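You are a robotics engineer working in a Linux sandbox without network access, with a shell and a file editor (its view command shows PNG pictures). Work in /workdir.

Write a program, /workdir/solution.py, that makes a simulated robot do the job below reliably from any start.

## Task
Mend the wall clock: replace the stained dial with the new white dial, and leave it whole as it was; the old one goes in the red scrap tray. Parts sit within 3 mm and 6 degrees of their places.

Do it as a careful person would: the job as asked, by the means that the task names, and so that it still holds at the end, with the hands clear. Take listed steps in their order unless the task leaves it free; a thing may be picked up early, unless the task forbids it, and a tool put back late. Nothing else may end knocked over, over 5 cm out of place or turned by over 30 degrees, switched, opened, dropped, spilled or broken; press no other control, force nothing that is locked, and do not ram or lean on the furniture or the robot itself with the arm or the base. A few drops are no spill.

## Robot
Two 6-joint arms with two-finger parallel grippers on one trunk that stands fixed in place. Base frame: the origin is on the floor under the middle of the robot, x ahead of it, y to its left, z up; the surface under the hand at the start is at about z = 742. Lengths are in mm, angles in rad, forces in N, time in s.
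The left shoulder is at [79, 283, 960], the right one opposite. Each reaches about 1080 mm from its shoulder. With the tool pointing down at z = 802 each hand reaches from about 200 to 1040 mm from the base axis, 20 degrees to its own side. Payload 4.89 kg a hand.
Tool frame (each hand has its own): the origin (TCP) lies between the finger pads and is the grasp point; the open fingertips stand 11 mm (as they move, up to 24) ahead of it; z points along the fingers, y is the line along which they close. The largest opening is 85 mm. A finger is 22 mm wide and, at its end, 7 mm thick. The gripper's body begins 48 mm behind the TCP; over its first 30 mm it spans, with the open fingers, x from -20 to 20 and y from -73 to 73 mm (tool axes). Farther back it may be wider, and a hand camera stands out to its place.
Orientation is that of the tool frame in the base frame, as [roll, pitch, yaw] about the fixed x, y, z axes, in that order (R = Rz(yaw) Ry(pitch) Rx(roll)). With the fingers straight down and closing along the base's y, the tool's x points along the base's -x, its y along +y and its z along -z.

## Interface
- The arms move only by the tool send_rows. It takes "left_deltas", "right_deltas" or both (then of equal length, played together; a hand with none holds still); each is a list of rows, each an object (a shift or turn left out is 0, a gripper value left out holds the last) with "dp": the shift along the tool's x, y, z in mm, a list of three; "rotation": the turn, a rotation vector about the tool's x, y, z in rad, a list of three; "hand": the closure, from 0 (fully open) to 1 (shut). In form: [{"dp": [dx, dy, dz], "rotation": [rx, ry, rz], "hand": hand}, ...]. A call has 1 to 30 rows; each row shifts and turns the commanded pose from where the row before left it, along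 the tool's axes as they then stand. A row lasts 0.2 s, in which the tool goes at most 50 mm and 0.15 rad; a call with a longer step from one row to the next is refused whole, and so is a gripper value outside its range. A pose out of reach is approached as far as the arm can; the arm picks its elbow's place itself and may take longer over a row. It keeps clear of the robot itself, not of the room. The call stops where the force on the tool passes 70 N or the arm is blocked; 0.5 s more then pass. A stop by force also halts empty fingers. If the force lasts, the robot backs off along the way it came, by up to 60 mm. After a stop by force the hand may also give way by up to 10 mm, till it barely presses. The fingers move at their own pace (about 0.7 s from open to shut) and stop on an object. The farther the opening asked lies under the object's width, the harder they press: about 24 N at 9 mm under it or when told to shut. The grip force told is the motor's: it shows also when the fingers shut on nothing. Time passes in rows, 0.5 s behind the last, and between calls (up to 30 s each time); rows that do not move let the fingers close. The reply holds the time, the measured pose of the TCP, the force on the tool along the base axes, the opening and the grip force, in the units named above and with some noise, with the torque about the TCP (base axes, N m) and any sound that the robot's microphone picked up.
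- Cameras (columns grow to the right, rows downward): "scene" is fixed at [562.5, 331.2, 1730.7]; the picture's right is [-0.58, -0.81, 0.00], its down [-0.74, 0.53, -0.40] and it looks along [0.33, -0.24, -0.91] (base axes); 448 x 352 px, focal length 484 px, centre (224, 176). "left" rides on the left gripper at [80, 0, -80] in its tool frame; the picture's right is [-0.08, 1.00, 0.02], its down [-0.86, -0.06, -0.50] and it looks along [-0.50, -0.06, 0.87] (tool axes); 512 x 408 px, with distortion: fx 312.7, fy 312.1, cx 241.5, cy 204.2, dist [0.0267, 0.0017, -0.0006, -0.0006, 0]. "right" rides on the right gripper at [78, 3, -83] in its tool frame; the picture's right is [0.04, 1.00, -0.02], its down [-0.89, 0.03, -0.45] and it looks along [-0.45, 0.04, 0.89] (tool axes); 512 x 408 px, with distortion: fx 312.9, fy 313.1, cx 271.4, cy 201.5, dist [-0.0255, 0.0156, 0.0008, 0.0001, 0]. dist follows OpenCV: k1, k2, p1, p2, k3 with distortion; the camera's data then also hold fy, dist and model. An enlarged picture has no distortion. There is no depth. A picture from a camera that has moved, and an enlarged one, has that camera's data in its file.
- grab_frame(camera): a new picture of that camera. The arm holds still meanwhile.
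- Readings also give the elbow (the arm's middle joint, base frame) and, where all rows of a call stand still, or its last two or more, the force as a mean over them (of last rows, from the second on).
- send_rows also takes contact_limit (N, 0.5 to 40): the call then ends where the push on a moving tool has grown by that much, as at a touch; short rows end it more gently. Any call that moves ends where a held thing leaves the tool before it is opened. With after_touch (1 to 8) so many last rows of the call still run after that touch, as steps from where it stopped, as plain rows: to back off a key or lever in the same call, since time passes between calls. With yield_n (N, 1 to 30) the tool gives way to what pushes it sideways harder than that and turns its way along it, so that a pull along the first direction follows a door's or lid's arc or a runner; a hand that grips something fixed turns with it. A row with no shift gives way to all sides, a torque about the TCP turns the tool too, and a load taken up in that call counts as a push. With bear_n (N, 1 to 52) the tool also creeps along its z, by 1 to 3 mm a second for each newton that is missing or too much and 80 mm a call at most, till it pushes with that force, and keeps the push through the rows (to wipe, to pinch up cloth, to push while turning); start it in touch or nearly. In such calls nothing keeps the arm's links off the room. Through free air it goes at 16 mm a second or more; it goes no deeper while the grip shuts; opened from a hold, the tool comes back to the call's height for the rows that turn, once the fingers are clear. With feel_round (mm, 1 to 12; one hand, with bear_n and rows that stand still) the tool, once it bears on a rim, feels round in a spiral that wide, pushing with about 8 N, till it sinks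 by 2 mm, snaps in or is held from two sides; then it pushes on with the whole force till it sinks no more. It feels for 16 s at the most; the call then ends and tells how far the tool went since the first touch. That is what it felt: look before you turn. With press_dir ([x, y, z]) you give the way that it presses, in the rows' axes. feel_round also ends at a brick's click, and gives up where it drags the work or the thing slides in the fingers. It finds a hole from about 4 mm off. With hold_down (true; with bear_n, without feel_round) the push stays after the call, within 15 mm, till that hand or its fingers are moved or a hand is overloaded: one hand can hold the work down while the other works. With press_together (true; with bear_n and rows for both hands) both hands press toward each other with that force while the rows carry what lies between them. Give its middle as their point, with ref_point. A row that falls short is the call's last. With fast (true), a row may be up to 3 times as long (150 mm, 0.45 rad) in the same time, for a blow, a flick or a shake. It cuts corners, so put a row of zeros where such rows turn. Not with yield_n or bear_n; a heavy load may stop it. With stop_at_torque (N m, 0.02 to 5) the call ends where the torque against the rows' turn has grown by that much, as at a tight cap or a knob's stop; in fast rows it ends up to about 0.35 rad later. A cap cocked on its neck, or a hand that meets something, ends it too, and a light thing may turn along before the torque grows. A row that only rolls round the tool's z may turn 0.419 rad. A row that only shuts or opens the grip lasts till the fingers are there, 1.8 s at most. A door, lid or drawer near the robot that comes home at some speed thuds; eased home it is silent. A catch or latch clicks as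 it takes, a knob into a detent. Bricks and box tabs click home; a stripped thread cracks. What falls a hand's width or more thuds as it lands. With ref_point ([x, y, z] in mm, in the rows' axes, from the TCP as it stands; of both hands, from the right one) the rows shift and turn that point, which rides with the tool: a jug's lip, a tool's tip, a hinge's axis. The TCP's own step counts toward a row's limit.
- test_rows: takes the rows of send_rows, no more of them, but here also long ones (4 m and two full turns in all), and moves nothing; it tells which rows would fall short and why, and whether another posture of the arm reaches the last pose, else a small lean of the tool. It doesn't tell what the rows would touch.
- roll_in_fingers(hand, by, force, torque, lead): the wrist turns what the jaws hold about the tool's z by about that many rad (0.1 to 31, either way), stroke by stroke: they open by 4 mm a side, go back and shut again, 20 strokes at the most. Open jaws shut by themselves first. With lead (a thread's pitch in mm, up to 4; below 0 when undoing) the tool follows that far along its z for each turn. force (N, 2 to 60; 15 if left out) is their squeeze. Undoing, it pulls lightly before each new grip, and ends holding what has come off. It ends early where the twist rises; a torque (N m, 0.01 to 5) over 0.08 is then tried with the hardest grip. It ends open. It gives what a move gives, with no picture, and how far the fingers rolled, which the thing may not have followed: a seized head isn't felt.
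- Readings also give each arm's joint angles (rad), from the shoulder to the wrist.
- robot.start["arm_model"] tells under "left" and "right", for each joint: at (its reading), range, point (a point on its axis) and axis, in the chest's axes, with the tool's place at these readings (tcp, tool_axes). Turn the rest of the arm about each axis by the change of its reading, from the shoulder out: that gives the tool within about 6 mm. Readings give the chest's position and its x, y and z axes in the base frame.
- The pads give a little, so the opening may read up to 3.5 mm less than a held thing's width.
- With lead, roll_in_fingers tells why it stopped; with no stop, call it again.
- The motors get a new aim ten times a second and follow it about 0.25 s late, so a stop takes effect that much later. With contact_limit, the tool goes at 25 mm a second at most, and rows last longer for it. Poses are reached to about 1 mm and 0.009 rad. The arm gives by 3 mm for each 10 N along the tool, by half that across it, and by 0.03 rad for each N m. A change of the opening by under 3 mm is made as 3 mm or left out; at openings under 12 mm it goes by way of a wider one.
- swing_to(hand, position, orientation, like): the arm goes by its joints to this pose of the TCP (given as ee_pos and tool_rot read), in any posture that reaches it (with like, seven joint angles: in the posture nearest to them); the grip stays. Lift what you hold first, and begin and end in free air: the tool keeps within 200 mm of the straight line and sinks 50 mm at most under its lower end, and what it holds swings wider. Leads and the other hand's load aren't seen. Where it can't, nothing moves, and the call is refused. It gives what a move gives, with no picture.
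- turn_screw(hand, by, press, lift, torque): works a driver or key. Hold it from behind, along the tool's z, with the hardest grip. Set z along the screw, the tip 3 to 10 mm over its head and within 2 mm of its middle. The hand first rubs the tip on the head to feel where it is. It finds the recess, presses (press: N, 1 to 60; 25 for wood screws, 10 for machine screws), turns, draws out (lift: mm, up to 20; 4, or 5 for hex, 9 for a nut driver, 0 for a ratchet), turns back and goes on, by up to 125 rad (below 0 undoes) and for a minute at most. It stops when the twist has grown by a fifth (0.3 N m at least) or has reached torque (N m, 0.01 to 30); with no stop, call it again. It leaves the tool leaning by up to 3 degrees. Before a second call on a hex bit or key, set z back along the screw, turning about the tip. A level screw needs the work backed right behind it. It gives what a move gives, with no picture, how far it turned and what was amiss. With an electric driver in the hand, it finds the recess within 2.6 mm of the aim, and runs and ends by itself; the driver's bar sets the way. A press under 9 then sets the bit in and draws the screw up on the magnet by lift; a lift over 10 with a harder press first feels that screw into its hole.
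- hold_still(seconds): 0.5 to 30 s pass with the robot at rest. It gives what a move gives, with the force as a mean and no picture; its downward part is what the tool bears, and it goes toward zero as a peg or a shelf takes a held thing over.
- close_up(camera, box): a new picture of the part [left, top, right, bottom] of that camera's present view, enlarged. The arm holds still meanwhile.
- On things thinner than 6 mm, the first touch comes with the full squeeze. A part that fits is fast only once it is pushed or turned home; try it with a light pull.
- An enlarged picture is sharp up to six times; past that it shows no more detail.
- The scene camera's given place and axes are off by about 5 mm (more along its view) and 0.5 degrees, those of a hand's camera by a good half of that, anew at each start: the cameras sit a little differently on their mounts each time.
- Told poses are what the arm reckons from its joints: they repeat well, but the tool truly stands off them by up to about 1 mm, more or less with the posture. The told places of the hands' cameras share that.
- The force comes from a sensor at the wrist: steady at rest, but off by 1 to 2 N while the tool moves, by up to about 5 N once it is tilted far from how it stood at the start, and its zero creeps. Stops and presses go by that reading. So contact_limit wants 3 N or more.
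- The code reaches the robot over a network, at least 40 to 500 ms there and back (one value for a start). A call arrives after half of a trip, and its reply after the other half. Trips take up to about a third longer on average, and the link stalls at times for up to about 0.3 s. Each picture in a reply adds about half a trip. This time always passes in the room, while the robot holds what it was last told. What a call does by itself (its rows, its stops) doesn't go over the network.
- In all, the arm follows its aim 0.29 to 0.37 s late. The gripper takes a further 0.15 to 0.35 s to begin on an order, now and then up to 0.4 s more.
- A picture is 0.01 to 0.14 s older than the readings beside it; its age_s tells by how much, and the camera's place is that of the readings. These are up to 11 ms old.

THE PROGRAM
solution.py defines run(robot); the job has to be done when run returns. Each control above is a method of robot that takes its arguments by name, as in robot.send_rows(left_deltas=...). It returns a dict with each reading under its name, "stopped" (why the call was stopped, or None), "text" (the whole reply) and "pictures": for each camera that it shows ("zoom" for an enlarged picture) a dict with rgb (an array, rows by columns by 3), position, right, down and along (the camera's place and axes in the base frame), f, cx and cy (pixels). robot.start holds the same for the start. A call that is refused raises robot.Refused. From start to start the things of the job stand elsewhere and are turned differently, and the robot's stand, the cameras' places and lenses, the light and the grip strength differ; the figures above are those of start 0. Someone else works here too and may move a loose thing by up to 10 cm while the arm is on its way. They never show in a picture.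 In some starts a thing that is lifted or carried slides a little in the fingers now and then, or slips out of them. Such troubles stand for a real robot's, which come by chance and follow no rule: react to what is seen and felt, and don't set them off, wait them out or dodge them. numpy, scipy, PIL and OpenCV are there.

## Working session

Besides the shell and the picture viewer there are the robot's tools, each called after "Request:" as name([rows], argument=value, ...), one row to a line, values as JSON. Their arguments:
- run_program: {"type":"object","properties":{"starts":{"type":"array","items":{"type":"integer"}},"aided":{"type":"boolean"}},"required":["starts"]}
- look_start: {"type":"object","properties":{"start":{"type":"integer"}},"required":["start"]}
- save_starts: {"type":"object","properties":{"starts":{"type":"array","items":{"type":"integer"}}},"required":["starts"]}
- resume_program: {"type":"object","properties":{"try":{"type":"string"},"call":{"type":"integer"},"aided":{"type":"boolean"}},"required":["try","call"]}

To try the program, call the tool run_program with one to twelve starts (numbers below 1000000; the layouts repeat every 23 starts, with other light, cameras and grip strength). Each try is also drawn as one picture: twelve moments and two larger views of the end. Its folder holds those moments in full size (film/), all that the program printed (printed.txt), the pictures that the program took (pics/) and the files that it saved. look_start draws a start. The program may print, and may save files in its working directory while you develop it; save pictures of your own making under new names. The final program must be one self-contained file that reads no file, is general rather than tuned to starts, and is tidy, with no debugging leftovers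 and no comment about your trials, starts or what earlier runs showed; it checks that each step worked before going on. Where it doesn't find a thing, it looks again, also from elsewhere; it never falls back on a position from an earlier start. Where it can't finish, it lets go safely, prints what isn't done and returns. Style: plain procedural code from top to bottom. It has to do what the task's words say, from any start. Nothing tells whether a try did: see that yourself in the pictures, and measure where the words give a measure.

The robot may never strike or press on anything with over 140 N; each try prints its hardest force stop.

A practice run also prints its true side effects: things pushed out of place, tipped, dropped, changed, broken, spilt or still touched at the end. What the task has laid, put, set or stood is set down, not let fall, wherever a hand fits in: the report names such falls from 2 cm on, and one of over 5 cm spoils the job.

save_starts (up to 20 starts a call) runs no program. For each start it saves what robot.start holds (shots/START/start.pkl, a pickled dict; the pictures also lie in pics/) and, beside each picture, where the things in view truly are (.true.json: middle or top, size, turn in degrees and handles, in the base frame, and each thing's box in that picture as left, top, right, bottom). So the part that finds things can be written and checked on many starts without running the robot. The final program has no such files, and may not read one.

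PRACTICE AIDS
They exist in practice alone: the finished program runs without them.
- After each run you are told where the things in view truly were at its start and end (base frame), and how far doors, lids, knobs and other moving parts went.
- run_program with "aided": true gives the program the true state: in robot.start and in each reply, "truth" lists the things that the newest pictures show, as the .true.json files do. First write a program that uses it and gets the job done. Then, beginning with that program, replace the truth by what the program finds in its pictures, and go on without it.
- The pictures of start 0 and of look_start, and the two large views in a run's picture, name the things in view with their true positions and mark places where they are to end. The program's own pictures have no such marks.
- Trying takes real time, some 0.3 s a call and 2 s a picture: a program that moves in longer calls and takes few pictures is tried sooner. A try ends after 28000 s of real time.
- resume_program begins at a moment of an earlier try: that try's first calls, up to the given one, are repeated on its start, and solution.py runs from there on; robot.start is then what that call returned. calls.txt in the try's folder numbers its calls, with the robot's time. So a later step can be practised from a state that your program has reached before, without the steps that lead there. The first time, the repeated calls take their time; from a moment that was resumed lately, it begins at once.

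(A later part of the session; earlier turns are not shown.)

Request:
run_program(starts=[23,24,25,28,30,32,33,34], aided=true)

```text
start 23: the program ran to its end; ended at 593 s after 321 calls; force stops 0; side effects: none; picture: runs/020_start23/film.png
truly, at the start (base frame, mm): clock case middle [869.0, 41.0, 775.0], turned -99.0 degrees; white dial middle [885.0, -181.0, 750.0], turned 91.0 degrees; hour hand middle [852.0, 30.0, 784.0], turned 171.0 degrees; minute hand middle [878.0, 40.0, 794.0], turned -99.0 degrees; brass hand cap middle [854.0, 44.0, 808.0], turned -99.0 degrees; cream bezel middle [854.0, 44.0, 786.0], turned -99.0 degrees; stained dial middle [859.0, 43.0, 784.0], turned -99.0 degrees; scrap top [914.0, 304.0, 746.0], turned -104.0 degrees; fern stamp middle [794.0, -415.0, 754.0], turned -44.0 degrees; green paint sample middle [648.0, -467.0, 761.0], turned -127.0 degrees; red scrap tray middle [914.0, 304.0, 755.0], turned -104.0 degrees; blue paint sample middle [655.0, -545.0, 761.0], turned -51.0 degrees; pink knob pack middle [887.0, -472.0, 759.0], turned -80.0 degrees; dark wax puck middle [781.0, -598.0, 754.0], turned -134.0 degrees
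truly, at the end (base frame, mm): clock case middle [868.0, 43.0, 775.0], turned -98.0 degrees; white dial middle [858.0, 44.0, 784.0], turned -98.0 degrees; hour hand middle [851.0, 31.0, 784.0], turned 172.0 degrees; minute hand middle [876.0, 42.0, 794.0], turned -97.0 degrees; brass hand cap middle [853.0, 45.0, 808.0], turned -97.0 degrees; cream bezel middle [853.0, 45.0, 786.0], turned -101.0 degrees; stained dial middle [919.0, 314.0, 754.0], turned -65.0 degrees; scrap top [914.0, 304.0, 746.0], turned -104.0 degrees; green paint sample middle [648.0, -467.0, 761.0], turned -127.0 degrees
[39] DROP bezel after 223
[41] Setback: the held thing left the tool
[177] Setback: the white dial could not be lined up with its place
[319] The clock is mended and the stained dial lies in the tray.

start 24: the program ran to its end; ended at 468 s after 235 calls; force stops 0; side effects: none; picture: runs/020_start24/film.png
truly, at the start (base frame, mm): clock case middle [904.0, 160.0, 774.0], turned -110.0 degrees; white dial middle [896.0, 497.0, 749.0], turned 150.0 degrees; hour hand middle [885.0, 151.0, 782.0], turned 160.0 degrees; minute hand middle [912.0, 157.0, 793.0], turned -110.0 degrees; brass hand cap middle [890.0, 165.0, 806.0], turned -110.0 degrees; cream bezel middle [890.0, 165.0, 785.0], turned -110.0 degrees; stained dial middle [894.0, 163.0, 782.0], turned -110.0 degrees; scrap top [875.0, -155.0, 745.0], turned -85.0 degrees; green paint sample middle [764.0, -296.0, 760.0], turned -60.0 degrees; blue paint sample middle [759.0, -453.0, 760.0], turned -102.0 degrees; red scrap tray middle [875.0, -155.0, 753.0], turned -85.0 degrees
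truly, at the end (base frame, mm): clock case middle [904.0, 160.0, 774.0], turned -109.0 degrees; white dial middle [895.0, 163.0, 782.0], turned -109.0 degrees; hour hand middle [842.0, -41.0, 746.0], turned -58.0 degrees; minute hand middle [950.0, 325.0, 746.0], turned -109.0 degrees; brass hand cap middle [784.0, 31.0, 749.0], turned -106.0 degrees; cream bezel middle [773.0, 356.0, 758.0], turned -110.0 degrees; stained dial middle [877.0, -160.0, 753.0], turned -84.0 degrees; scrap top [875.0, -158.0, 745.0], turned -85.0 degrees
truly, parts that move: brown carton left bottom flap turns from 90 (shut) to 0 (open) degrees: 0 at the start, 0 to 0 on the way, 0 at the end; brown carton front bottom flap turns from 90 (shut) to 0 (open) degrees: 0 at the start, 0 to 0 on the way, 0 at the end
[38] DROP bezel after 152
[40] Setback: the held thing left the tool
[149] DROP stained dial after 216
[151] Setback: the held thing left the tool
[235]  0), np.arange(0, 6.28, 0.03)), 1, [0, 0, 0, 0, 0, 0.03], tries=2)
  File "solution.py", line 1804, in outer
    r = inner(w, *a, **k)
  File "solution.py", line 422, in search
    marks = marks_of(w, views, shape, seeds, 0.6 * spacing)
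  File "solution.py", line 412, in marks_of
    marks += agreement(view, shape, seen, blur * view.fx / np.median(np.linalg.norm(place_of(seen), axis=1)))
             ~~~~~~~~~^^^^^^^^^^^^^^^^^^^^^^^^^^^^^^^^^^^^^^^^^^^^^^^^^^^^^^^^^^^^^^^^^^^^^^^^^^^^^^^^^^^^^^^
  File "solution.py", line 344, in agreement
    found = sample(field, at)
  File "solution.py", line 240, in sample
    return cv2.remap(image, at[..., 0], at[..., 1], cv2.INTER_LINEAR)
           ~~~~~~~~~^^^^^^^^^^^^^^^^^^^^^^^^^^^^^^^^^^^^^^^^^^^^^^^^^
cv2.error: OpenCV(4.12.0) /io/opencv/modules/imgproc/src/imgwarp.cpp:1703: error: (-215:Assertion failed) !_map1.empty() in function 'remap'

start 25: the program ran to its end; ended at 900 s after 431 calls; force stops 0; side effects: none; picture: runs/020_start25/film.png
truly, at the start (base frame, mm): clock case middle [835.0, -49.0, 777.0], turned -99.0 degrees; white dial middle [767.0, -277.0, 755.0], turned 170.0 degrees; hour hand middle [819.0, -60.0, 786.0], turned 171.0 degrees; minute hand middle [843.0, -50.0, 795.0], turned -99.0 degrees; brass hand cap middle [821.0, -47.0, 808.0], turned -99.0 degrees; cream bezel middle [821.0, -47.0, 788.0], turned -99.0 degrees; stained dial middle [825.0, -48.0, 786.0], turned -99.0 degrees; scrap top [943.0, 232.0, 751.0], turned -94.0 degrees; green paint sample middle [617.0, -455.0, 769.0], turned -136.0 degrees; fern stamp middle [723.0, -507.0, 759.0], turned -64.0 degrees; blue paint sample middle [574.0, -622.0, 769.0], turned -91.0 degrees; red scrap tray middle [943.0, 232.0, 759.0], turned -94.0 degrees
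truly, at the end (base frame, mm): clock case middle [834.0, -50.0, 777.0], turned -99.0 degrees; white dial middle [825.0, -48.0, 786.0], turned -99.0 degrees; hour hand middle [818.0, -60.0, 786.0], turned 171.0 degrees; minute hand middle [842.0, -51.0, 795.0], turned -99.0 degrees; brass hand cap middle [820.0, -47.0, 808.0], turned -99.0 degrees; cream bezel middle [820.0, -47.0, 788.0], turned -101.0 degrees; stained dial middle [946.0, 242.0, 759.0], turned -85.0 degrees; scrap top [943.0, 232.0, 751.0], turned -94.0 degrees; green paint sample middle [617.0, -455.0, 769.0], turned -136.0 degrees
[43] DROP bezel after 176
[45] Setback: the held thing left the tool
[155] DROP stained dial after 147
[157] Setback: the held thing left the tool
[215] DROP white dial after 33
[217] Setback: the held thing left the tool
[268] Setback: stopped in row 10 (right hand): the held thing left the tool; the commanded pose is now the measured one
[370] DROP bezel after 156
[372] Setback: the held thing left the tool
[429] The clock is mended and the stained dial lies in the tray.

start 28: the program ran to its end; ended at 556 s after 302 calls; force stops 0; side effects: none; picture: runs/020_start28/film.png
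truly, at the start (base frame, mm): clock case middle [782.0, 162.0, 766.0], turned -100.0 degrees; white dial middle [986.0, -15.0, 744.0], turned 113.0 degrees; hour hand middle [766.0, 152.0, 774.0], turned 170.0 degrees; minute hand middle [789.0, 161.0, 784.0], turned -100.0 degrees; brass hand cap middle [769.0, 165.0, 796.0], turned -100.0 degrees; cream bezel middle [769.0, 165.0, 776.0], turned -100.0 degrees; stained dial middle [773.0, 164.0, 774.0], turned -100.0 degrees; scrap top [787.0, 432.0, 740.0], turned -116.0 degrees; red scrap tray middle [787.0, 432.0, 748.0], turned -116.0 degrees; green paint sample middle [717.0, -319.0, 757.0], turned -76.0 degrees
truly, at the end (base frame, mm): clock case middle [781.0, 162.0, 766.0], turned -100.0 degrees; white dial middle [772.0, 163.0, 774.0], turned -100.0 degrees; hour hand middle [765.0, 151.0, 774.0], turned 170.0 degrees; minute hand middle [788.0, 161.0, 784.0], turned -99.0 degrees; brass hand cap middle [768.0, 164.0, 796.0], turned -104.0 degrees; cream bezel middle [768.0, 164.0, 776.0], turned -99.0 degrees; stained dial middle [791.0, 420.0, 748.0], turned -77.0 degrees; scrap top [787.0, 432.0, 740.0], turned -116.0 degrees; green paint sample middle [717.0, -319.0, 757.0], turned -76.0 degrees
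[39] DROP bezel after 195
[41] Setback: the held thing left the tool
[147] DROP stained dial after 295
[149] Setback: the held thing left the tool
[300] The clock is mended and the stained dial lies in the tray.

start 30: the program ran to its end; ended at 690 s after 374 calls; force stops 0; side effects: none; picture: runs/020_start30/film.png
truly, at the start (base frame, mm): clock case middle [863.0, 170.0, 774.0], turned -82.0 degrees; white dial middle [960.0, -95.0, 749.0], turned -52.0 degrees; hour hand middle [849.0, 153.0, 783.0], turned -172.0 degrees; minute hand middle [871.0, 171.0, 794.0], turned -82.0 degrees; brass hand cap middle [847.0, 167.0, 808.0], turned -82.0 degrees; cream bezel middle [847.0, 167.0, 785.0], turned -82.0 degrees; stained dial middle [852.0, 168.0, 783.0], turned -82.0 degrees; scrap top [889.0, 409.0, 744.0], turned -95.0 degrees; blue paint sample middle [738.0, -438.0, 761.0], turned -66.0 degrees; green paint sample middle [827.0, -390.0, 761.0], turned -118.0 degrees; fern stamp middle [889.0, -323.0, 752.0], turned -39.0 degrees
truly, at the end (base frame, mm): clock case middle [863.0, 169.0, 774.0], turned -82.0 degrees; white dial middle [853.0, 168.0, 783.0], turned -82.0 degrees; hour hand middle [850.0, 153.0, 783.0], turned -172.0 degrees; minute hand middle [872.0, 170.0, 794.0], turned -82.0 degrees; brass hand cap middle [848.0, 167.0, 808.0], turned -83.0 degrees; cream bezel middle [848.0, 167.0, 785.0], turned -86.0 degrees; stained dial middle [891.0, 417.0, 752.0], turned -36.0 degrees; scrap top [889.0, 409.0, 744.0], turned -95.0 degrees
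[36] DROP bezel after 62
[38] Setback: the held thing left the tool
[154] DROP stained dial after 30
[156] Setback: the held thing left the tool
[197] DROP white dial after 227
[199] Setback: the held thing left the tool
[316] DROP bezel after 20
[318] Setback: the held thing left the tool
[372] The clock is mended and the stained dial lies in the tray.

start 32: the program ran to its end; ended at 717 s after 345 calls; force stops 0; side effects: none; picture: runs/020_start32/film.png
truly, at the start (base frame, mm): clock case middle [752.0, 225.0, 779.0], turned -86.0 degrees; white dial middle [862.0, 33.0, 755.0], turned -141.0 degrees; hour hand middle [738.0, 211.0, 787.0], turned -176.0 degrees; minute hand middle [760.0, 226.0, 797.0], turned -86.0 degrees; brass hand cap middle [737.0, 224.0, 810.0], turned -86.0 degrees; cream bezel middle [737.0, 224.0, 789.0], turned -86.0 degrees; stained dial middle [741.0, 225.0, 787.0], turned -86.0 degrees; scrap top [807.0, 468.0, 751.0], turned -87.0 degrees; green paint sample middle [735.0, -187.0, 766.0], turned -47.0 degrees; fern stamp middle [845.0, -180.0, 760.0], turned -6.0 degrees; red scrap tray middle [807.0, 468.0, 760.0], turned -87.0 degrees
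truly, at the end (base frame, mm): clock case middle [753.0, 226.0, 779.0], turned -85.0 degrees; white dial middle [743.0, 225.0, 787.0], turned -85.0 degrees; hour hand middle [740.0, 211.0, 787.0], turned -175.0 degrees; minute hand middle [761.0, 227.0, 797.0], turned -85.0 degrees; brass hand cap middle [738.0, 225.0, 810.0], turned -85.0 degrees; cream bezel middle [738.0, 225.0, 789.0], turned -96.0 degrees; stained dial middle [814.0, 454.0, 759.0], turned -138.0 degrees; scrap top [807.0, 469.0, 751.0], turned -87.0 degrees; green paint sample middle [735.0, -187.0, 766.0], turned -47.0 degrees
[37] DROP bezel after 150
[39] Setback: the held thing left the tool
[142] DROP stained dial after 213
[144] Setback: the held thing left the tool
[191] DROP white dial after 35
[193] Setback: the held thing left the tool
[343] The clock is mended and the stained dial lies in the tray.

start 33: the program ran to its end; ended at 584 s after 339 calls; force stops 0; side effects: none; picture: runs/020_start33/film.png
truly, at the start (base frame, mm): clock case middle [735.0, 257.0, 768.0], turned -76.0 degrees; white dial middle [974.0, 75.0, 746.0], turned 38.0 degrees; hour hand middle [725.0, 242.0, 777.0], turned -166.0 degrees; minute hand middle [743.0, 259.0, 786.0], turned -76.0 degrees; brass hand cap middle [722.0, 254.0, 798.0], turned -76.0 degrees; cream bezel middle [722.0, 254.0, 779.0], turned -76.0 degrees; stained dial middle [726.0, 255.0, 777.0], turned -76.0 degrees; scrap top [737.0, 553.0, 743.0], turned -89.0 degrees; green paint sample middle [719.0, -209.0, 759.0], turned -127.0 degrees; red scrap tray middle [737.0, 553.0, 751.0], turned -89.0 degrees; fern stamp middle [845.0, -175.0, 751.0], turned -14.0 degrees
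truly, at the end (base frame, mm): clock case middle [736.0, 257.0, 768.0], turned -76.0 degrees; white dial middle [727.0, 255.0, 777.0], turned -76.0 degrees; hour hand middle [726.0, 241.0, 777.0], turned -166.0 degrees; minute hand middle [743.0, 258.0, 786.0], turned -76.0 degrees; brass hand cap middle [722.0, 254.0, 798.0], turned -78.0 degrees; cream bezel middle [722.0, 254.0, 779.0], turned -77.0 degrees; stained dial middle [737.0, 565.0, 750.0], turned -60.0 degrees; scrap top [737.0, 553.0, 743.0], turned -89.0 degrees; green paint sample middle [719.0, -209.0, 759.0], turned -127.0 degrees
[38] DROP bezel after 241
[40] Setback: the held thing left the tool
[129] DROP stained dial after 170
[131] Setback: the held thing left the tool
[259] DROP bezel after 115
[261] Setback: the held thing left the tool
[337] The clock is mended and the stained dial lies in the tray.

start 34: the program ran to its end; ended at 816 s after 374 calls; force stops 0; side effects: none; picture: runs/020_start34/film.png
truly, at the start (base frame, mm): clock case middle [820.0, 248.0, 779.0], turned -75.0 degrees; white dial middle [752.0, -31.0, 755.0], turned 128.0 degrees; hour hand middle [809.0, 232.0, 787.0], turned -165.0 degrees; minute hand middle [828.0, 250.0, 797.0], turned -75.0 degrees; brass hand cap middle [806.0, 245.0, 810.0], turned -75.0 degrees; cream bezel middle [806.0, 245.0, 789.0], turned -75.0 degrees; stained dial middle [810.0, 246.0, 787.0], turned -75.0 degrees; scrap top [775.0, 489.0, 751.0], turned -99.0 degrees; red scrap tray middle [775.0, 489.0, 760.0], turned -99.0 degrees; green paint sample middle [678.0, -217.0, 769.0], turned -69.0 degrees; blue paint sample middle [638.0, -334.0, 769.0], turned -66.0 degrees
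truly, at the end (base frame, mm): clock case middle [819.0, 248.0, 779.0], turned -74.0 degrees; white dial middle [810.0, 245.0, 787.0], turned -74.0 degrees; hour hand middle [809.0, 231.0, 787.0], turned -164.0 degrees; minute hand middle [826.0, 250.0, 797.0], turned -74.0 degrees; brass hand cap middle [805.0, 244.0, 810.0], turned -71.0 degrees; cream bezel middle [805.0, 244.0, 789.0], turned -48.0 degrees; stained dial middle [780.0, 498.0, 759.0], turned -40.0 degrees; scrap top [775.0, 489.0, 751.0], turned -99.0 degrees; blue paint sample middle [638.0, -334.0, 769.0], turned -66.0 degrees; green paint sample middle [678.0, -217.0, 769.0], turned -69.0 degrees
[38] DROP bezel after 174
[40] Setback: the held thing left the tool
[148] DROP stained dial after 146
[150] Setback: the held thing left the tool
[187] DROP white dial after 150
[189] Setback: the held thing left the tool
[315] DROP bezel after 108
[317] Setback: the held thing left the tool
[372] The clock is mended and the stained dial lies in the tray.
```

```bash
cd /workdir && wc -l src/*.py && cat build.sh && cat src/10_base.py src/20_shapes.py src/30_vision.py
```

```text
   86 src/10_base.py
  133 src/20_shapes.py
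  271 src/30_vision.py
  141 src/40_map.py
  180 src/50_motion.py
  348 src/60_find.py
  167 src/70_plan.py
  421 src/80_task.py
 1747 total
#!/bin/sh
cd /workdir
if [ "$1" = final ]; then cat src/*.py > solution.py; else cat src/*.py dev/hooks.py $1 > solution.py; fi
python3 -m pyflakes solution.py 2>/dev/null | head; python3 -c "compile(open('/workdir/solution.py').read(),'s','exec')"
"""Mend the wall clock: take it apart, scrap the stained dial, fit the white one, rebuild it at 3:00.

Every part is found by matching a model of its edges to the pictures: where it lies, again while it
is held, and once more after it is let go. Poses are 4 x 4 matrices; lengths are mm, angles rad.
"""
from types import SimpleNamespace

import cv2
import numpy as np
from scipy import ndimage
from scipy.spatial.transform import Rotation

UP = np.array([0.0, 0.0, 1.0])
HANDS = ("left", "right")
BENCH_ABOUT = 742.0


class Setback(Exception):
    """A step did not work."""


# ---------------------------------------------------------------- poses

def heading(angle):
    return np.stack([np.cos(angle), np.sin(angle), np.zeros_like(angle, float)], -1)


def wrap(angle):
    return (angle + np.pi) % (2 * np.pi) - np.pi


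def unit(vectors):
    return vectors / np.maximum(np.linalg.norm(vectors, axis=-1, keepdims=True), 1e-9)


def frame(position=(0, 0, 0), turn=(0, 0, 0)):
    """Pose(s) from position(s) and rotation vector(s)."""
    position, turn = np.broadcast_arrays(np.asarray(position, float), np.asarray(turn, float))
    pose = np.zeros(position.shape[:-1] + (4, 4))
    pose[..., :3, :3] = Rotation.from_rotvec(turn.reshape(-1, 3).copy()).as_matrix().reshape(turn.shape + (3,))
    pose[..., :3, 3] = position
    pose[..., 3, 3] = 1
    return pose


def level(position, yaw=0.0):
    return frame(position, np.multiply.outer(yaw, UP))


def inverse(pose):
    return np.linalg.inv(pose)


def apply(pose, points):
    return points @ np.swapaxes(pose[..., :3, :3], -1, -2) + pose[..., None, :3, 3]


def raised(pose, height):
    return frame(np.multiply.outer(height, UP)) @ pose


def place_of(pose):
    return pose[..., :3, 3].copy()


def yaw_of(pose):
    return np.arctan2(pose[..., 1, 0], pose[..., 0, 0])


def tilt_of(pose):
    return np.arccos(np.clip(pose[..., 2, 2], -1, 1))


def turn_of(pose):
    return Rotation.from_matrix(pose[..., :3, :3]).as_rotvec()


def apart(a, b):
    """Level distance between poses."""
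    return np.linalg.norm(a[..., :2, 3] - b[..., :2, 3], axis=-1)


def grid(*axes):
    return np.stack(np.meshgrid(*axes, indexing="ij"), -1).reshape(-1, len(axes)).astype(float)


# ---------------------------------------------------------------- shapes
# In units of a clock 200 across, which the measured scale turns into mm. A part's origin is the
# middle of its underside; its x points to 12 o'clock or along its pointer.
# An edge row is (point, tangent, printed); a tube is (inner radius, outer radius, bottom, top).

def circle(radius, z, count, printed=0, middle=(0, 0), span=np.pi):
    angles = (np.arange(count) + 0.5) / count * 2 * span - span
    return np.c_[radius * heading(angles) + [*middle, z], heading(angles + np.pi / 2), np.full(count, printed)]


def line(start, end, count, printed=0):
    start, end = np.array(start, float), np.array(end, float)
    points = start + np.outer((np.arange(count) + 1) / (count + 1), end - start)
    return np.c_[points, np.tile([*unit(end - start), printed], (count, 1))]


def mirrored(edges):
    return np.vstack([edges, edges * [1, -1, 1, 1, -1, 1, 1]])


def make_shape(edges, tubes=(), walls=(), share=0.35):
    """Walls (radius, bottom, top) are cylinders whose outlines count as edges; `share` of the edges has to be in view."""
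    return SimpleNamespace(edges=np.vstack(edges), tubes=np.array(tubes, float).reshape(-1, 4),
                           walls=np.array(walls, float).reshape(-1, 3), share=share)


def hand_shape(*corners):
    pointer = [mirrored(line((*a, 2.2), (*b, 2.2), int((b[0] - a[0]) / 2) + 3)) for a, b in zip(corners, corners[1:])]
    hub = [circle(radius, z, count) for radius, count in ((9, 44), (4.3, 22)) for z in (0, 10)]
    return make_shape(hub + pointer, [(4.3, 9, 0, 10)], [(9, 0, 10)])


DIAL = make_shape([circle(55.15, 3, 120, printed=1), circle(4.7, 3, 16), circle(64.3, 16, 40)]
                  + [line(50.5 * way + 3 * UP, 54.5 * way + 3 * UP, 3, printed=1)
                     for way in heading(np.arange(12) * np.pi / 6)],
                  [(4.7, 61, 0, 3), (59.5, 63, 3, 9), (62, 64.3, 9, 16)])
# The two pins that take the dial's tab, and the hanging loop: they mark 12 o'clock on the case.
NOON_MARKS = np.vstack([mirrored(circle(1.5, 39, 6, middle=(70.4, 7.8))), circle(15.8, 11.6, 24, middle=(112.4, 0), span=2.2),
                        circle(11.8, 11.6, 20, middle=(112.4, 0), span=2.2)])
SHAPES = {
    "case": make_shape([circle(75.3, 32, 100), circle(75.5, 26, 100), circle(91, 26, 60),
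                        circle(2.5, 63, 20), circle(4, 61.5, 24), circle(4, 32, 16), NOON_MARKS],
                       [(0, 98, 0, 14), (0, 91, 14, 26), (0, 75.3, 26, 32), (0, 4, 32, 61.5)], [(4, 34, 61.5)]),
    "bezel": make_shape([circle(85, 29, 100), circle(60.85, 31, 100), circle(60.85, 22.7, 80), circle(86.7, 0, 80)],
                        [(60.85, 75, 29, 31), (60.85, 85, 22.7, 29), (77, 85.4, 10, 22.7), (77, 86.1, 0, 10)]),
    "stained dial": DIAL,
    "white dial": DIAL,
    "hour hand": hand_shape((10, 2.15), (19.8, 1.65), (24.5, 6.25), (36.2, 0.5)),
    "minute hand": hand_shape((10, 2.2), (28.8, 1.65), (36.1, 4.1), (54.1, 0.5)),
    "cap": make_shape([circle(8, 11, 44), circle(4, 15, 26), circle(8, 0, 44), circle(4.3, 0, 22)],
                      [(0, 8, 0, 11), (0, 6, 11, 13), (0, 4, 13, 15)], [(8, 0, 11)]),
}
# The outline of the wide-open fingers, in mm in the tool frame.
FINGERS = make_shape([mirrored(line(a, b, 10)) for a, b in (
    ((11, 42.7, 7.5), (11, 49.2, 7.5)), ((11, 49.2, 6), (11, 49.2, -2)),
    ((6, 42.7, 10.9), (-6, 42.7, 10.9)), ((-11, 42.7, 5), (-11, 42.7, -20)))])
# Where each part sits on the case, with the hands at 3:00.
SEATS = {"stained dial": level(32 * UP), "white dial": level(32 * UP), "hour hand": level(35 * UP, -np.pi / 2),
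         "minute hand": level(45 * UP), "cap": level(55.7 * UP), "bezel": level(26 * UP)}
# The room that a thing takes, as upright rings (x, inner radius, outer radius, height), the main one first.
DIAL_BULK = [(0, 60, 65, 16), (0, 0, 62, 3), (69, 0, 6, 3)]
BULK = {"case": [(0, 0, 100, 16), (0, 0, 91, 26), (0, 0, 75, 32), (70, 0, 8, 39), (112, 0, 16, 14), (0, 0, 4, 63)],
        "bezel": [(0, 61, 87, 31)], "stained dial": DIAL_BULK, "white dial": DIAL_BULK, "cap": [(0, 0, 8, 15)],
        "hour hand": [(0, 0, 9, 10), (16, 0, 5, 2.2), (28, 0, 7, 2.2)],
        "minute hand": [(0, 0, 9, 10), (16, 0, 4, 2.2), (27, 0, 4, 2.2), (38, 0, 5, 2.2), (50, 0, 4, 2.2)]}
DIALS = ("stained dial", "white dial")
POINTERS = ("hour hand", "minute hand")
SMALL = POINTERS + ("cap",)
CLICKING = ("cap", "bezel")
MENDED = ["white dial", "hour hand", "minute hand", "cap", "bezel"]
TRAY_RIM, TRAY_FLOOR, TRAY_WALL = 25.0, 4.0, 3.0


def outline(shape, eye):
    """The edges of a shape that can be seen from a point in its own frame."""
    edges = [shape.edges]
    for radius, bottom, top in shape.walls:
        spread = np.arccos(min(1.0, radius / max(np.hypot(*eye[:2]), 1e-6)))
        if np.hypot(*eye[:2]) > 0.25 * abs(eye[2]):
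            for side in radius * heading(np.arctan2(eye[1], eye[0]) + np.array([spread, -spread])):
                edges.append(line(side + bottom * UP, side + top * UP, int((top - bottom) / 2)))
    edges = np.vstack(edges)
    return edges[~shaded(shape.tubes + [0.25, -0.25, 0.25, -0.25], edges[:, :3], eye)]


def shaded(tubes, points, eye):
    """Which points have one of the tubes between them and the eye."""
    ray = eye - points
    rise = np.where(np.abs(ray[:, 2:]) < 1e-6, 1e-6, ray[:, 2:])
    low, high = np.sort(np.clip([(tubes[:, k] - points[:, 2:]) / rise for k in (2, 3)], 0, 1), axis=0)
    a, b, c = ((u[:, :2] * v[:, :2]).sum(1)[:, None] for u, v in ((ray, ray), (ray, points), (points, points)))
    first, nearest, last = (a * t * t + 2 * b * t + c for t in (low, np.clip(-b / (a + 1e-9), low, high), high))
    return ((high > low) & (nearest < tubes[:, 1] ** 2) & (np.maximum(first, last) > tubes[:, 0] ** 2)).any(1)


def clock_shape(w, seen=None):
    """The case with all that is on it; with `seen`, only that part's edges, in its own frame."""
    edges, tubes, walls = [], [], []
    for name in ["case"] + w.stack:
        shape, pose = SHAPES[name], inverse(w.pose[seen or "case"]) @ w.pose[name]
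        pose[:3, 3] /= w.scale
        tubes.append(shape.tubes + [0, 0, pose[2, 3], pose[2, 3]])
        if seen in (None, name):
            edges.append(np.c_[apply(pose, shape.edges[:, :3]), shape.edges[:, 3:6] @ pose[:3, :3].T, shape.edges[:, 6]])
            walls.append(shape.walls + [0, pose[2, 3], pose[2, 3]])
    return make_shape(edges, np.vstack(tubes), np.vstack(walls))


def blade_of(shape):
    """The edges of a pointer without its hub."""
    return shape.edges[shape.edges[:, 0] > 9.5]


def hull_of(w, name):
    """Points of a part on which it may rest."""
    if name in SMALL:
        return SHAPES[name].edges[::4, :3] * w.scale
    return circle(61 if name in DIALS else 82, 0, 48)[:, :3] * w.scale


def seat_of(w, name):
    return w.pose["case"] @ level(place_of(SEATS[name]) * w.scale, yaw_of(SEATS[name]))


def top_of(w, name):
    return place_of(w.pose[name]) + BULK[name][0][3] * w.scale * UP


def tip_length(gap):
    """How far the fingertips stand ahead of the TCP at this opening."""
    return np.sqrt(57.15 ** 2 - (gap / 2 - 5.7) ** 2) - 33.2


# ---------------------------------------------------------------- pictures

def tool_pose(w, hand):
    return frame(w.now[hand + "_ee_pos"], Rotation.from_euler("xyz", w.now[hand + "_tool_rot"]).as_rotvec())


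def pixels(view, points):
    """Picture coordinates of points given in the camera's frame."""
    depth = np.maximum(points[..., 2], 1.0)
    x, y = points[..., 0] / depth, points[..., 1] / depth
    if view.dist is not None:
        k1, k2, p1, p2, k3 = (float(k) for k in view.dist)
        r2 = np.minimum(x * x + y * y, 2.0)
        k = 1 + r2 * (k1 + r2 * (k2 + r2 * k3))
        x, y = x * k + 2 * p1 * x * y + p2 * (r2 + 2 * x * x), y * k + 2 * p2 * x * y + p1 * (r2 + 2 * y * y)
    return np.stack([view.cx - 0.5 + view.fx * x, view.cy - 0.5 + view.fy * y], -1)


def sample(image, at):
    at = np.clip(at, -1e4, 1e4).astype(np.float32)
    return cv2.remap(image, at[..., 0], at[..., 1], cv2.INTER_LINEAR)


def make_view(w, camera, picture):
    """A picture with its camera's corrected pose and a mask of what the fingers leave clear."""
    told = frame(picture["position"])
    told[:3, :3] = np.column_stack([picture["right"], picture["down"], picture["along"]])
    rgb = np.asarray(picture["rgb"], np.float32)
    view = SimpleNamespace(rgb=rgb, told=told, pose=told @ w.tweak[camera], dist=picture.get("dist"), fields={},
                           fx=picture["f"], fy=picture.get("fy", picture["f"]), cx=picture["cx"], cy=picture["cy"],
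                           clear=np.pad(np.ones(np.subtract(rgb.shape[:2], 6), np.float32), 3))
    if camera in HANDS:
        view.tool = told @ inverse(w.mount.setdefault(camera, inverse(tool_pose(w, camera)) @ told))
        half, tip = w.now[camera + "_finger_gap"] / 2, tip_length(w.now[camera + "_finger_gap"])
        blocks = (grid((-11, 11.5), (half - 0.5, half + 7.5), (tip - 1.5, tip - 40)),
                  np.vstack([grid((-8, 9), (half + 6, half + 13), (tip - 5,)),
                             grid((-10, 11), (half + 6, half + 16), (tip - 45,))]),
                  np.vstack([grid((-19, 19), (half + 4, half + 32), (tip - 42,)), grid((-19, 19), (8, 70), (-62,))]))
        for block in blocks:
            for side in (1, -1):
                corners = pixels(view, apply(inverse(view.pose) @ view.tool, block * [1, side, 1]))
                cv2.fillConvexPoly(view.clear, cv2.convexHull(np.round(corners).astype(np.int32)), 0)
    return view


def listen(w, reply):
    w.heard += " ".join(row for row in reply["text"].splitlines() if row.startswith("heard"))
    return reply


def look(w, camera):
    w.last_view[camera] = make_view(w, camera, listen(w, w.robot.grab_frame(camera=camera))["pictures"][camera])
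    return w.last_view[camera]


def look_closely(w, camera, points):
    """An enlarged picture of these points; the camera has not moved since its last plain picture."""
    view = w.last_view[camera]
    size = np.array(view.rgb.shape[1::-1])
    at = np.clip(pixels(view, apply(inverse(view.pose), points)), 0, size)
    half = size / 2 * np.clip(((np.ptp(at, axis=0) + 30) / size).max(), 0.2, 0.95)
    middle = np.clip((at.min(0) + at.max(0)) / 2, half, size - half)
    reply = w.robot.close_up(camera=camera, box=[int(v) for v in (*(middle - half), *(middle + half))])
    return make_view(w, camera, listen(w, reply)["pictures"]["zoom"])


def to_camera(w, view, pose):
    return inverse(view.pose) @ pose @ np.diag([w.scale, w.scale, w.scale, 1])


def with_mask(view, clear):
    return SimpleNamespace(**{**vars(view), "clear": clear})


def behind(w, view, name):
    """The view less what a part in front hides."""
    rows, columns = view.clear.shape
    at = grid(np.arange(2, rows, 4), np.arange(2, columns, 4))
    far = 600 * np.c_[(at[:, 1] - view.cx) / view.fx, (at[:, 0] - view.cy) / view.fy, np.ones(len(at))]
    back = inverse(to_camera(w, view, w.pose[name]))
    hidden = shaded(SHAPES[name].tubes + [-2, 2, -1, 1], apply(back, far), place_of(back))
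    hidden = cv2.resize(hidden.reshape(-1, len(range(2, columns, 4))).astype(np.float32), (columns, rows))
    return with_mask(view, view.clear * (hidden < 0.1))


def in_sight(w, view, pose, edges):
    """The share of these edges that lies in the clear part of the picture."""
    return flatten(view, apply(pose, edges[:, :3] * w.scale)[None])[1].mean()


def flatten(view, points):
    """The colours at a 2-D array of points, and which of them are in clear view."""
    at = pixels(view, apply(inverse(view.pose), points))
    return sample(view.rgb, at), sample(view.clear, at) > 0.99


# ---------------------------------------------------------------- matching shapes to pictures

def edge_field(view, blur):
    """The edge direction (as a doubled angle) at each pixel, of length 1 where the edge is distinct."""
    blur = 2 ** (round(2 * np.log2(max(blur, 0.7))) / 2)
    if blur not in view.fields:
        smooth = cv2.GaussianBlur(view.rgb, (0, 0), max(0.6, 0.5 * blur))
        gy, gx = np.gradient(smooth, axis=(0, 1))
        tensor = np.dstack([(gx * gx - gy * gy).sum(2), (2 * gx * gy).sum(2), (gx * gx + gy * gy).sum(2)])
        tensor = cv2.GaussianBlur(tensor, (0, 0), 0.8 * blur)
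        view.fields[blur] = tensor[..., :2] / (tensor[..., 2:] + np.float32(6 / max(1, blur) ** 1.5))
    return view.fields[blur]


def agreement(view, shape, poses, blur):
    """How well (up to 1) the picture's edges run along the shape's, for poses in the camera's frame."""
    marks = np.zeros(len(poses))
    field = edge_field(view, blur) * view.clear[..., None]
    eyes = -np.einsum("kij,ki->kj", poses[:, :3, :3], poses[:, :3, 3]) / (poses[:, :3, 0] ** 2).sum(1)[:, None]
    _, group = np.unique(np.round(unit(eyes) * 5) @ [1, 16, 256], return_inverse=True)
    for members in np.split(np.argsort(group, kind="stable"), np.cumsum(np.bincount(group))[:-1]):
        edges = outline(shape, eyes[members[0]]).astype(np.float32)
        edges = edges[::1 + (len(edges) // 100 if len(poses) > 50 else 0)]
        for chunk in np.array_split(members, 1 + len(members) // 2000):
            pose = poses[chunk].astype(np.float32)
            points, tangents = apply(pose, edges[:, :3]), edges[:, 3:6] @ np.swapaxes(pose[:, :3, :3], 1, 2)
            at = pixels(view, points)
            dx, dy = (tangents[..., k] * points[..., 2] - points[..., k] * tangents[..., 2] for k in (0, 1))
            found = sample(field, at)
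            along = (found[..., 0] * (dy * dy - dx * dx) - found[..., 1] * 2 * dx * dy) / (dx * dx + dy * dy + 1e-9)
            marks[chunk] = along.sum(1) / np.maximum(sample(view.clear, at).sum(1), shape.share * len(edges))
    return marks


def nearest_edges(view, shape, pose, reach):
    """For the shape's visible points: the points, the picture's edges beside them, and their normals."""
    edges = outline(shape, place_of(inverse(pose)))
    at = pixels(view, apply(pose, edges[:, :3]))
    along = unit(pixels(view, apply(pose, edges[:, :3] + 0.01 * edges[:, 3:6])) - at)
    across = along[:, ::-1] * [1, -1]
    steps = np.arange(-round(2 * reach) - 4, round(2 * reach) + 5) / 2
    smooth = cv2.GaussianBlur(view.rgb, (0, 0), 0.7)
    profile = sum(sample(smooth, (at + k * along)[:, None] + steps[:, None] * across[:, None]) for k in (-1.5, 0, 1.5)) / 3
    grey = profile.sum(2)
    strength = np.where(edges[:, 6:] > 0, grey[:, 6:] + grey[:, :-6] - 2 * grey[:, 3:-3],
                        np.linalg.norm(profile[:, 4:-2] - profile[:, 2:-4], axis=2))
    before, here, after, steps = strength[:, :-2], strength[:, 1:-1], strength[:, 2:], steps[4:-4]
    merit = ((here > before) & (here >= after) & (here > 2.5)) * np.sqrt(np.abs(here)) * np.exp(-1.5 * (steps / reach) ** 2)
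    best = np.arange(len(edges)), merit.argmax(1)
    offset = steps[best[1]] + 0.25 * (before - after)[best] / np.minimum((before + after - 2 * here)[best], -1e-6)
    found = at + offset[:, None] * across
    good = (merit[best] > 0) & (sample(view.clear, np.stack([at, found])).min(0) > 0.99)
    return edges[good, :3], found[good], across[good]


def fit(sights, poses_at, spread, reach=1.5):
    """Least squares: the numbers x, each within about `spread` of 0, that lay shapes on the pictures' edges.

    sights are pairs (view, shape); poses_at(x) gives each shape's pose in its camera's frame."""
    spread = np.asarray(spread, float)
    x = np.zeros(len(spread))
    for shrink in (1, 0.8, 0.6, 0.4, 0.3, 0.2):
        poses = poses_at(x * spread)
        reaches = [1.5 + shrink * reach * view.fx / np.linalg.norm(place_of(pose)) for (view, _), pose in zip(sights, poses)]
        pairs = [nearest_edges(*sight, pose, r) for sight, pose, r in zip(sights, poses, reaches)]
        tolerance = np.concatenate([np.full(len(pair[0]), r / 2.5) for pair, r in zip(pairs, reaches)])

        def misses(values):
            return np.concatenate([((pixels(view, apply(pose, points)) - found) * across).sum(1) for
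                                   (view, _), pose, (points, found, across) in zip(sights, poses_at(values * spread), pairs)])

        miss = misses(x)
        slope = np.stack([(misses(x + 1e-3 * e) - miss) / 1e-3 for e in np.eye(len(x))], 1)
        step = np.zeros(len(x))
        for _ in range(8):
            weight = 1 / (1 + ((miss + slope @ step) / tolerance) ** 2) ** 2
            step = -np.linalg.solve(slope.T @ (slope * weight[:, None]) + np.eye(len(x)), slope.T @ (weight * miss) + x)
        x += step
    return x * spread


def refine(w, views, shape, pose, spread, pivot=None):
    """The nearby pose that fits best; `spread` holds shifts and turns along and about the pivot's axes."""
    pivot = pose if pivot is None else pivot

    def moved(x):
        return pivot @ frame(x[:3], x[3:]) @ inverse(pivot) @ pose

    return moved(fit([(view, shape) for view in views], lambda x: [to_camera(w, view, moved(x)) for view in views], spread))


def marks_of(w, views, shape, poses, blur=0.3):
    """How well the pictures, blurred by so many mm, show the shape at each pose."""
    marks = 0
    for view in views:
        seen = to_camera(w, view, poses)
        marks += agreement(view, shape, seen, blur * view.fx / np.median(np.linalg.norm(place_of(seen), axis=1)))
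    return marks / len(views)


def mark_of(w, views, shape, pose):
    return marks_of(w, views, shape, pose[None])[0]


def search(w, views, shape, seeds, spacing, spread, pivot=None, tries=4):
    """The best-fitting pose and its mark, starting from seed poses that lie about `spacing` apart."""
    marks = marks_of(w, views, shape, seeds, 0.6 * spacing)
    jitter = np.random.default_rng(0).normal(size=(4, 300, 6)) * spread
    jitter[:, 0] = 0
    results = []
    for _ in range(tries):
        pose = seeds[marks.argmax()]
        axes = slice(0 if spread[5] else 2, 3)
        alike = np.linalg.norm(seeds[:, :3, axes] - pose[:3, axes], axis=(1, 2)) < 0.4
        marks[alike & (np.linalg.norm(place_of(seeds) - place_of(pose), axis=1) < 3 * spacing)] = -1
        for shrink, moves in zip((0.7, 0.5, 0.3, 0.15), jitter):
            about = pose if pivot is None else pivot
            near = about @ frame(shrink * moves[:, :3], shrink * moves[:, 3:]) @ inverse(about) @ pose
            pose = near[marks_of(w, views, shape, near, 0.7 * shrink * spacing).argmax()]
        pose = refine(w, views, shape, pose, spread, pivot)
        results.append((pose, mark_of(w, views, shape, pose)))
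        if marks.max() < 0:
            break
    return max(results, key=lambda result: result[1])


def scatter(pose, reach, spacing, turns=(0,), heights=(0,)):
    """Copies of a pose, shifted over a level disc and turned about the upright."""
    steps = np.arange(-(reach // spacing), reach // spacing + 1) * spacing
    moves = grid(steps, steps, heights, turns)
    moves = moves[np.hypot(moves[:, 0], moves[:, 1]) <= reach]
    return level(place_of(pose) + moves[:, :3], moves[:, 3]) @ frame(-place_of(pose)) @ pose


def read_noon(w, view, pose):
    """A dial's pose turned so that its x points to the printed 12, and how well the numerals match."""
    face = np.zeros((440, 440), np.uint8)
    for hour in range(1, 13):
        (width, _), _ = cv2.getTextSize(str(hour), cv2.FONT_HERSHEY_TRIPLEX, 2.1, 4)
        x, y = 220 + 166 * np.sin(hour * np.pi / 6), 220 - 166 * np.cos(hour * np.pi / 6)
        cv2.putText(face, str(hour), (int(x - width / 2 + 2), int(y + 22)), cv2.FONT_HERSHEY_TRIPLEX, 2.1, 255, 4)
    ring = np.arange(30, 51, 0.5)[:, None, None] * heading(np.radians(np.arange(360)))
    drawn = sample(face.astype(np.float32), 220 - 4 * ring[..., 1::-1])
    colours, clear = flatten(view, apply(pose, (ring + 3 * UP) * w.scale))
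    ink, clear = -np.log(colours.sum(2) + 10), clear.astype(np.float32)
    ink, drawn = ((cv2.GaussianBlur(image * mask, (0, 0), 1.5) / (cv2.GaussianBlur(mask, (0, 0), 1.5) + 1e-6)
                   - cv2.GaussianBlur(image * mask, (0, 0), 6) / (cv2.GaussianBlur(mask, (0, 0), 6) + 1e-6)) * mask
                  for image, mask in ((ink, clear), (drawn, np.ones_like(clear))))
    turned = [np.roll(drawn, degrees, 1) * clear for degrees in range(360)]
    match = np.array([(ink * each).sum() / (np.linalg.norm(ink) * np.linalg.norm(each) + 1e-6) for each in turned])
    return pose @ level((0, 0, 0), np.radians(match.argmax())), match.max()


def read_blade(w, views, shape, pose):
    """A pointer's pose turned about its hub till its blade fits, and the blade's mark."""
    blade = make_shape([blade_of(shape)], shape.tubes, share=0.7)
    return search(w, views, blade, pose @ level((0, 0, 0), np.arange(0, 6.28, 0.03)), 1, [0, 0, 0, 0, 0, 0.03], tries=2)


def finger_sight(view):
    return with_mask(view, np.ones_like(view.clear)), FINGERS


def align_to_fingers(w, hand, views):
    """Correct where a hand's camera sits from where its pictures show the open fingers."""
    shifts = frame(grid(*[np.arange(-9, 9.1, 0.75)] * 3))
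    sights = [finger_sight(view) for view in views]
    rough = shifts[sum(agreement(*sight, inverse(w.mount[hand] @ shifts), 1.0) for sight in sights).argmax()]
    x = fit(sights, lambda x: [inverse(view.told @ rough @ frame(x[:3], x[3:])) @ view.tool for view in views],
            [3, 3, 3, 0.01, 0.01, 0.01], reach=1.0)
    w.tweak[hand] = rough @ frame(x[:3], x[3:])
    for view in views:
        view.pose = view.told @ w.tweak[hand]
```

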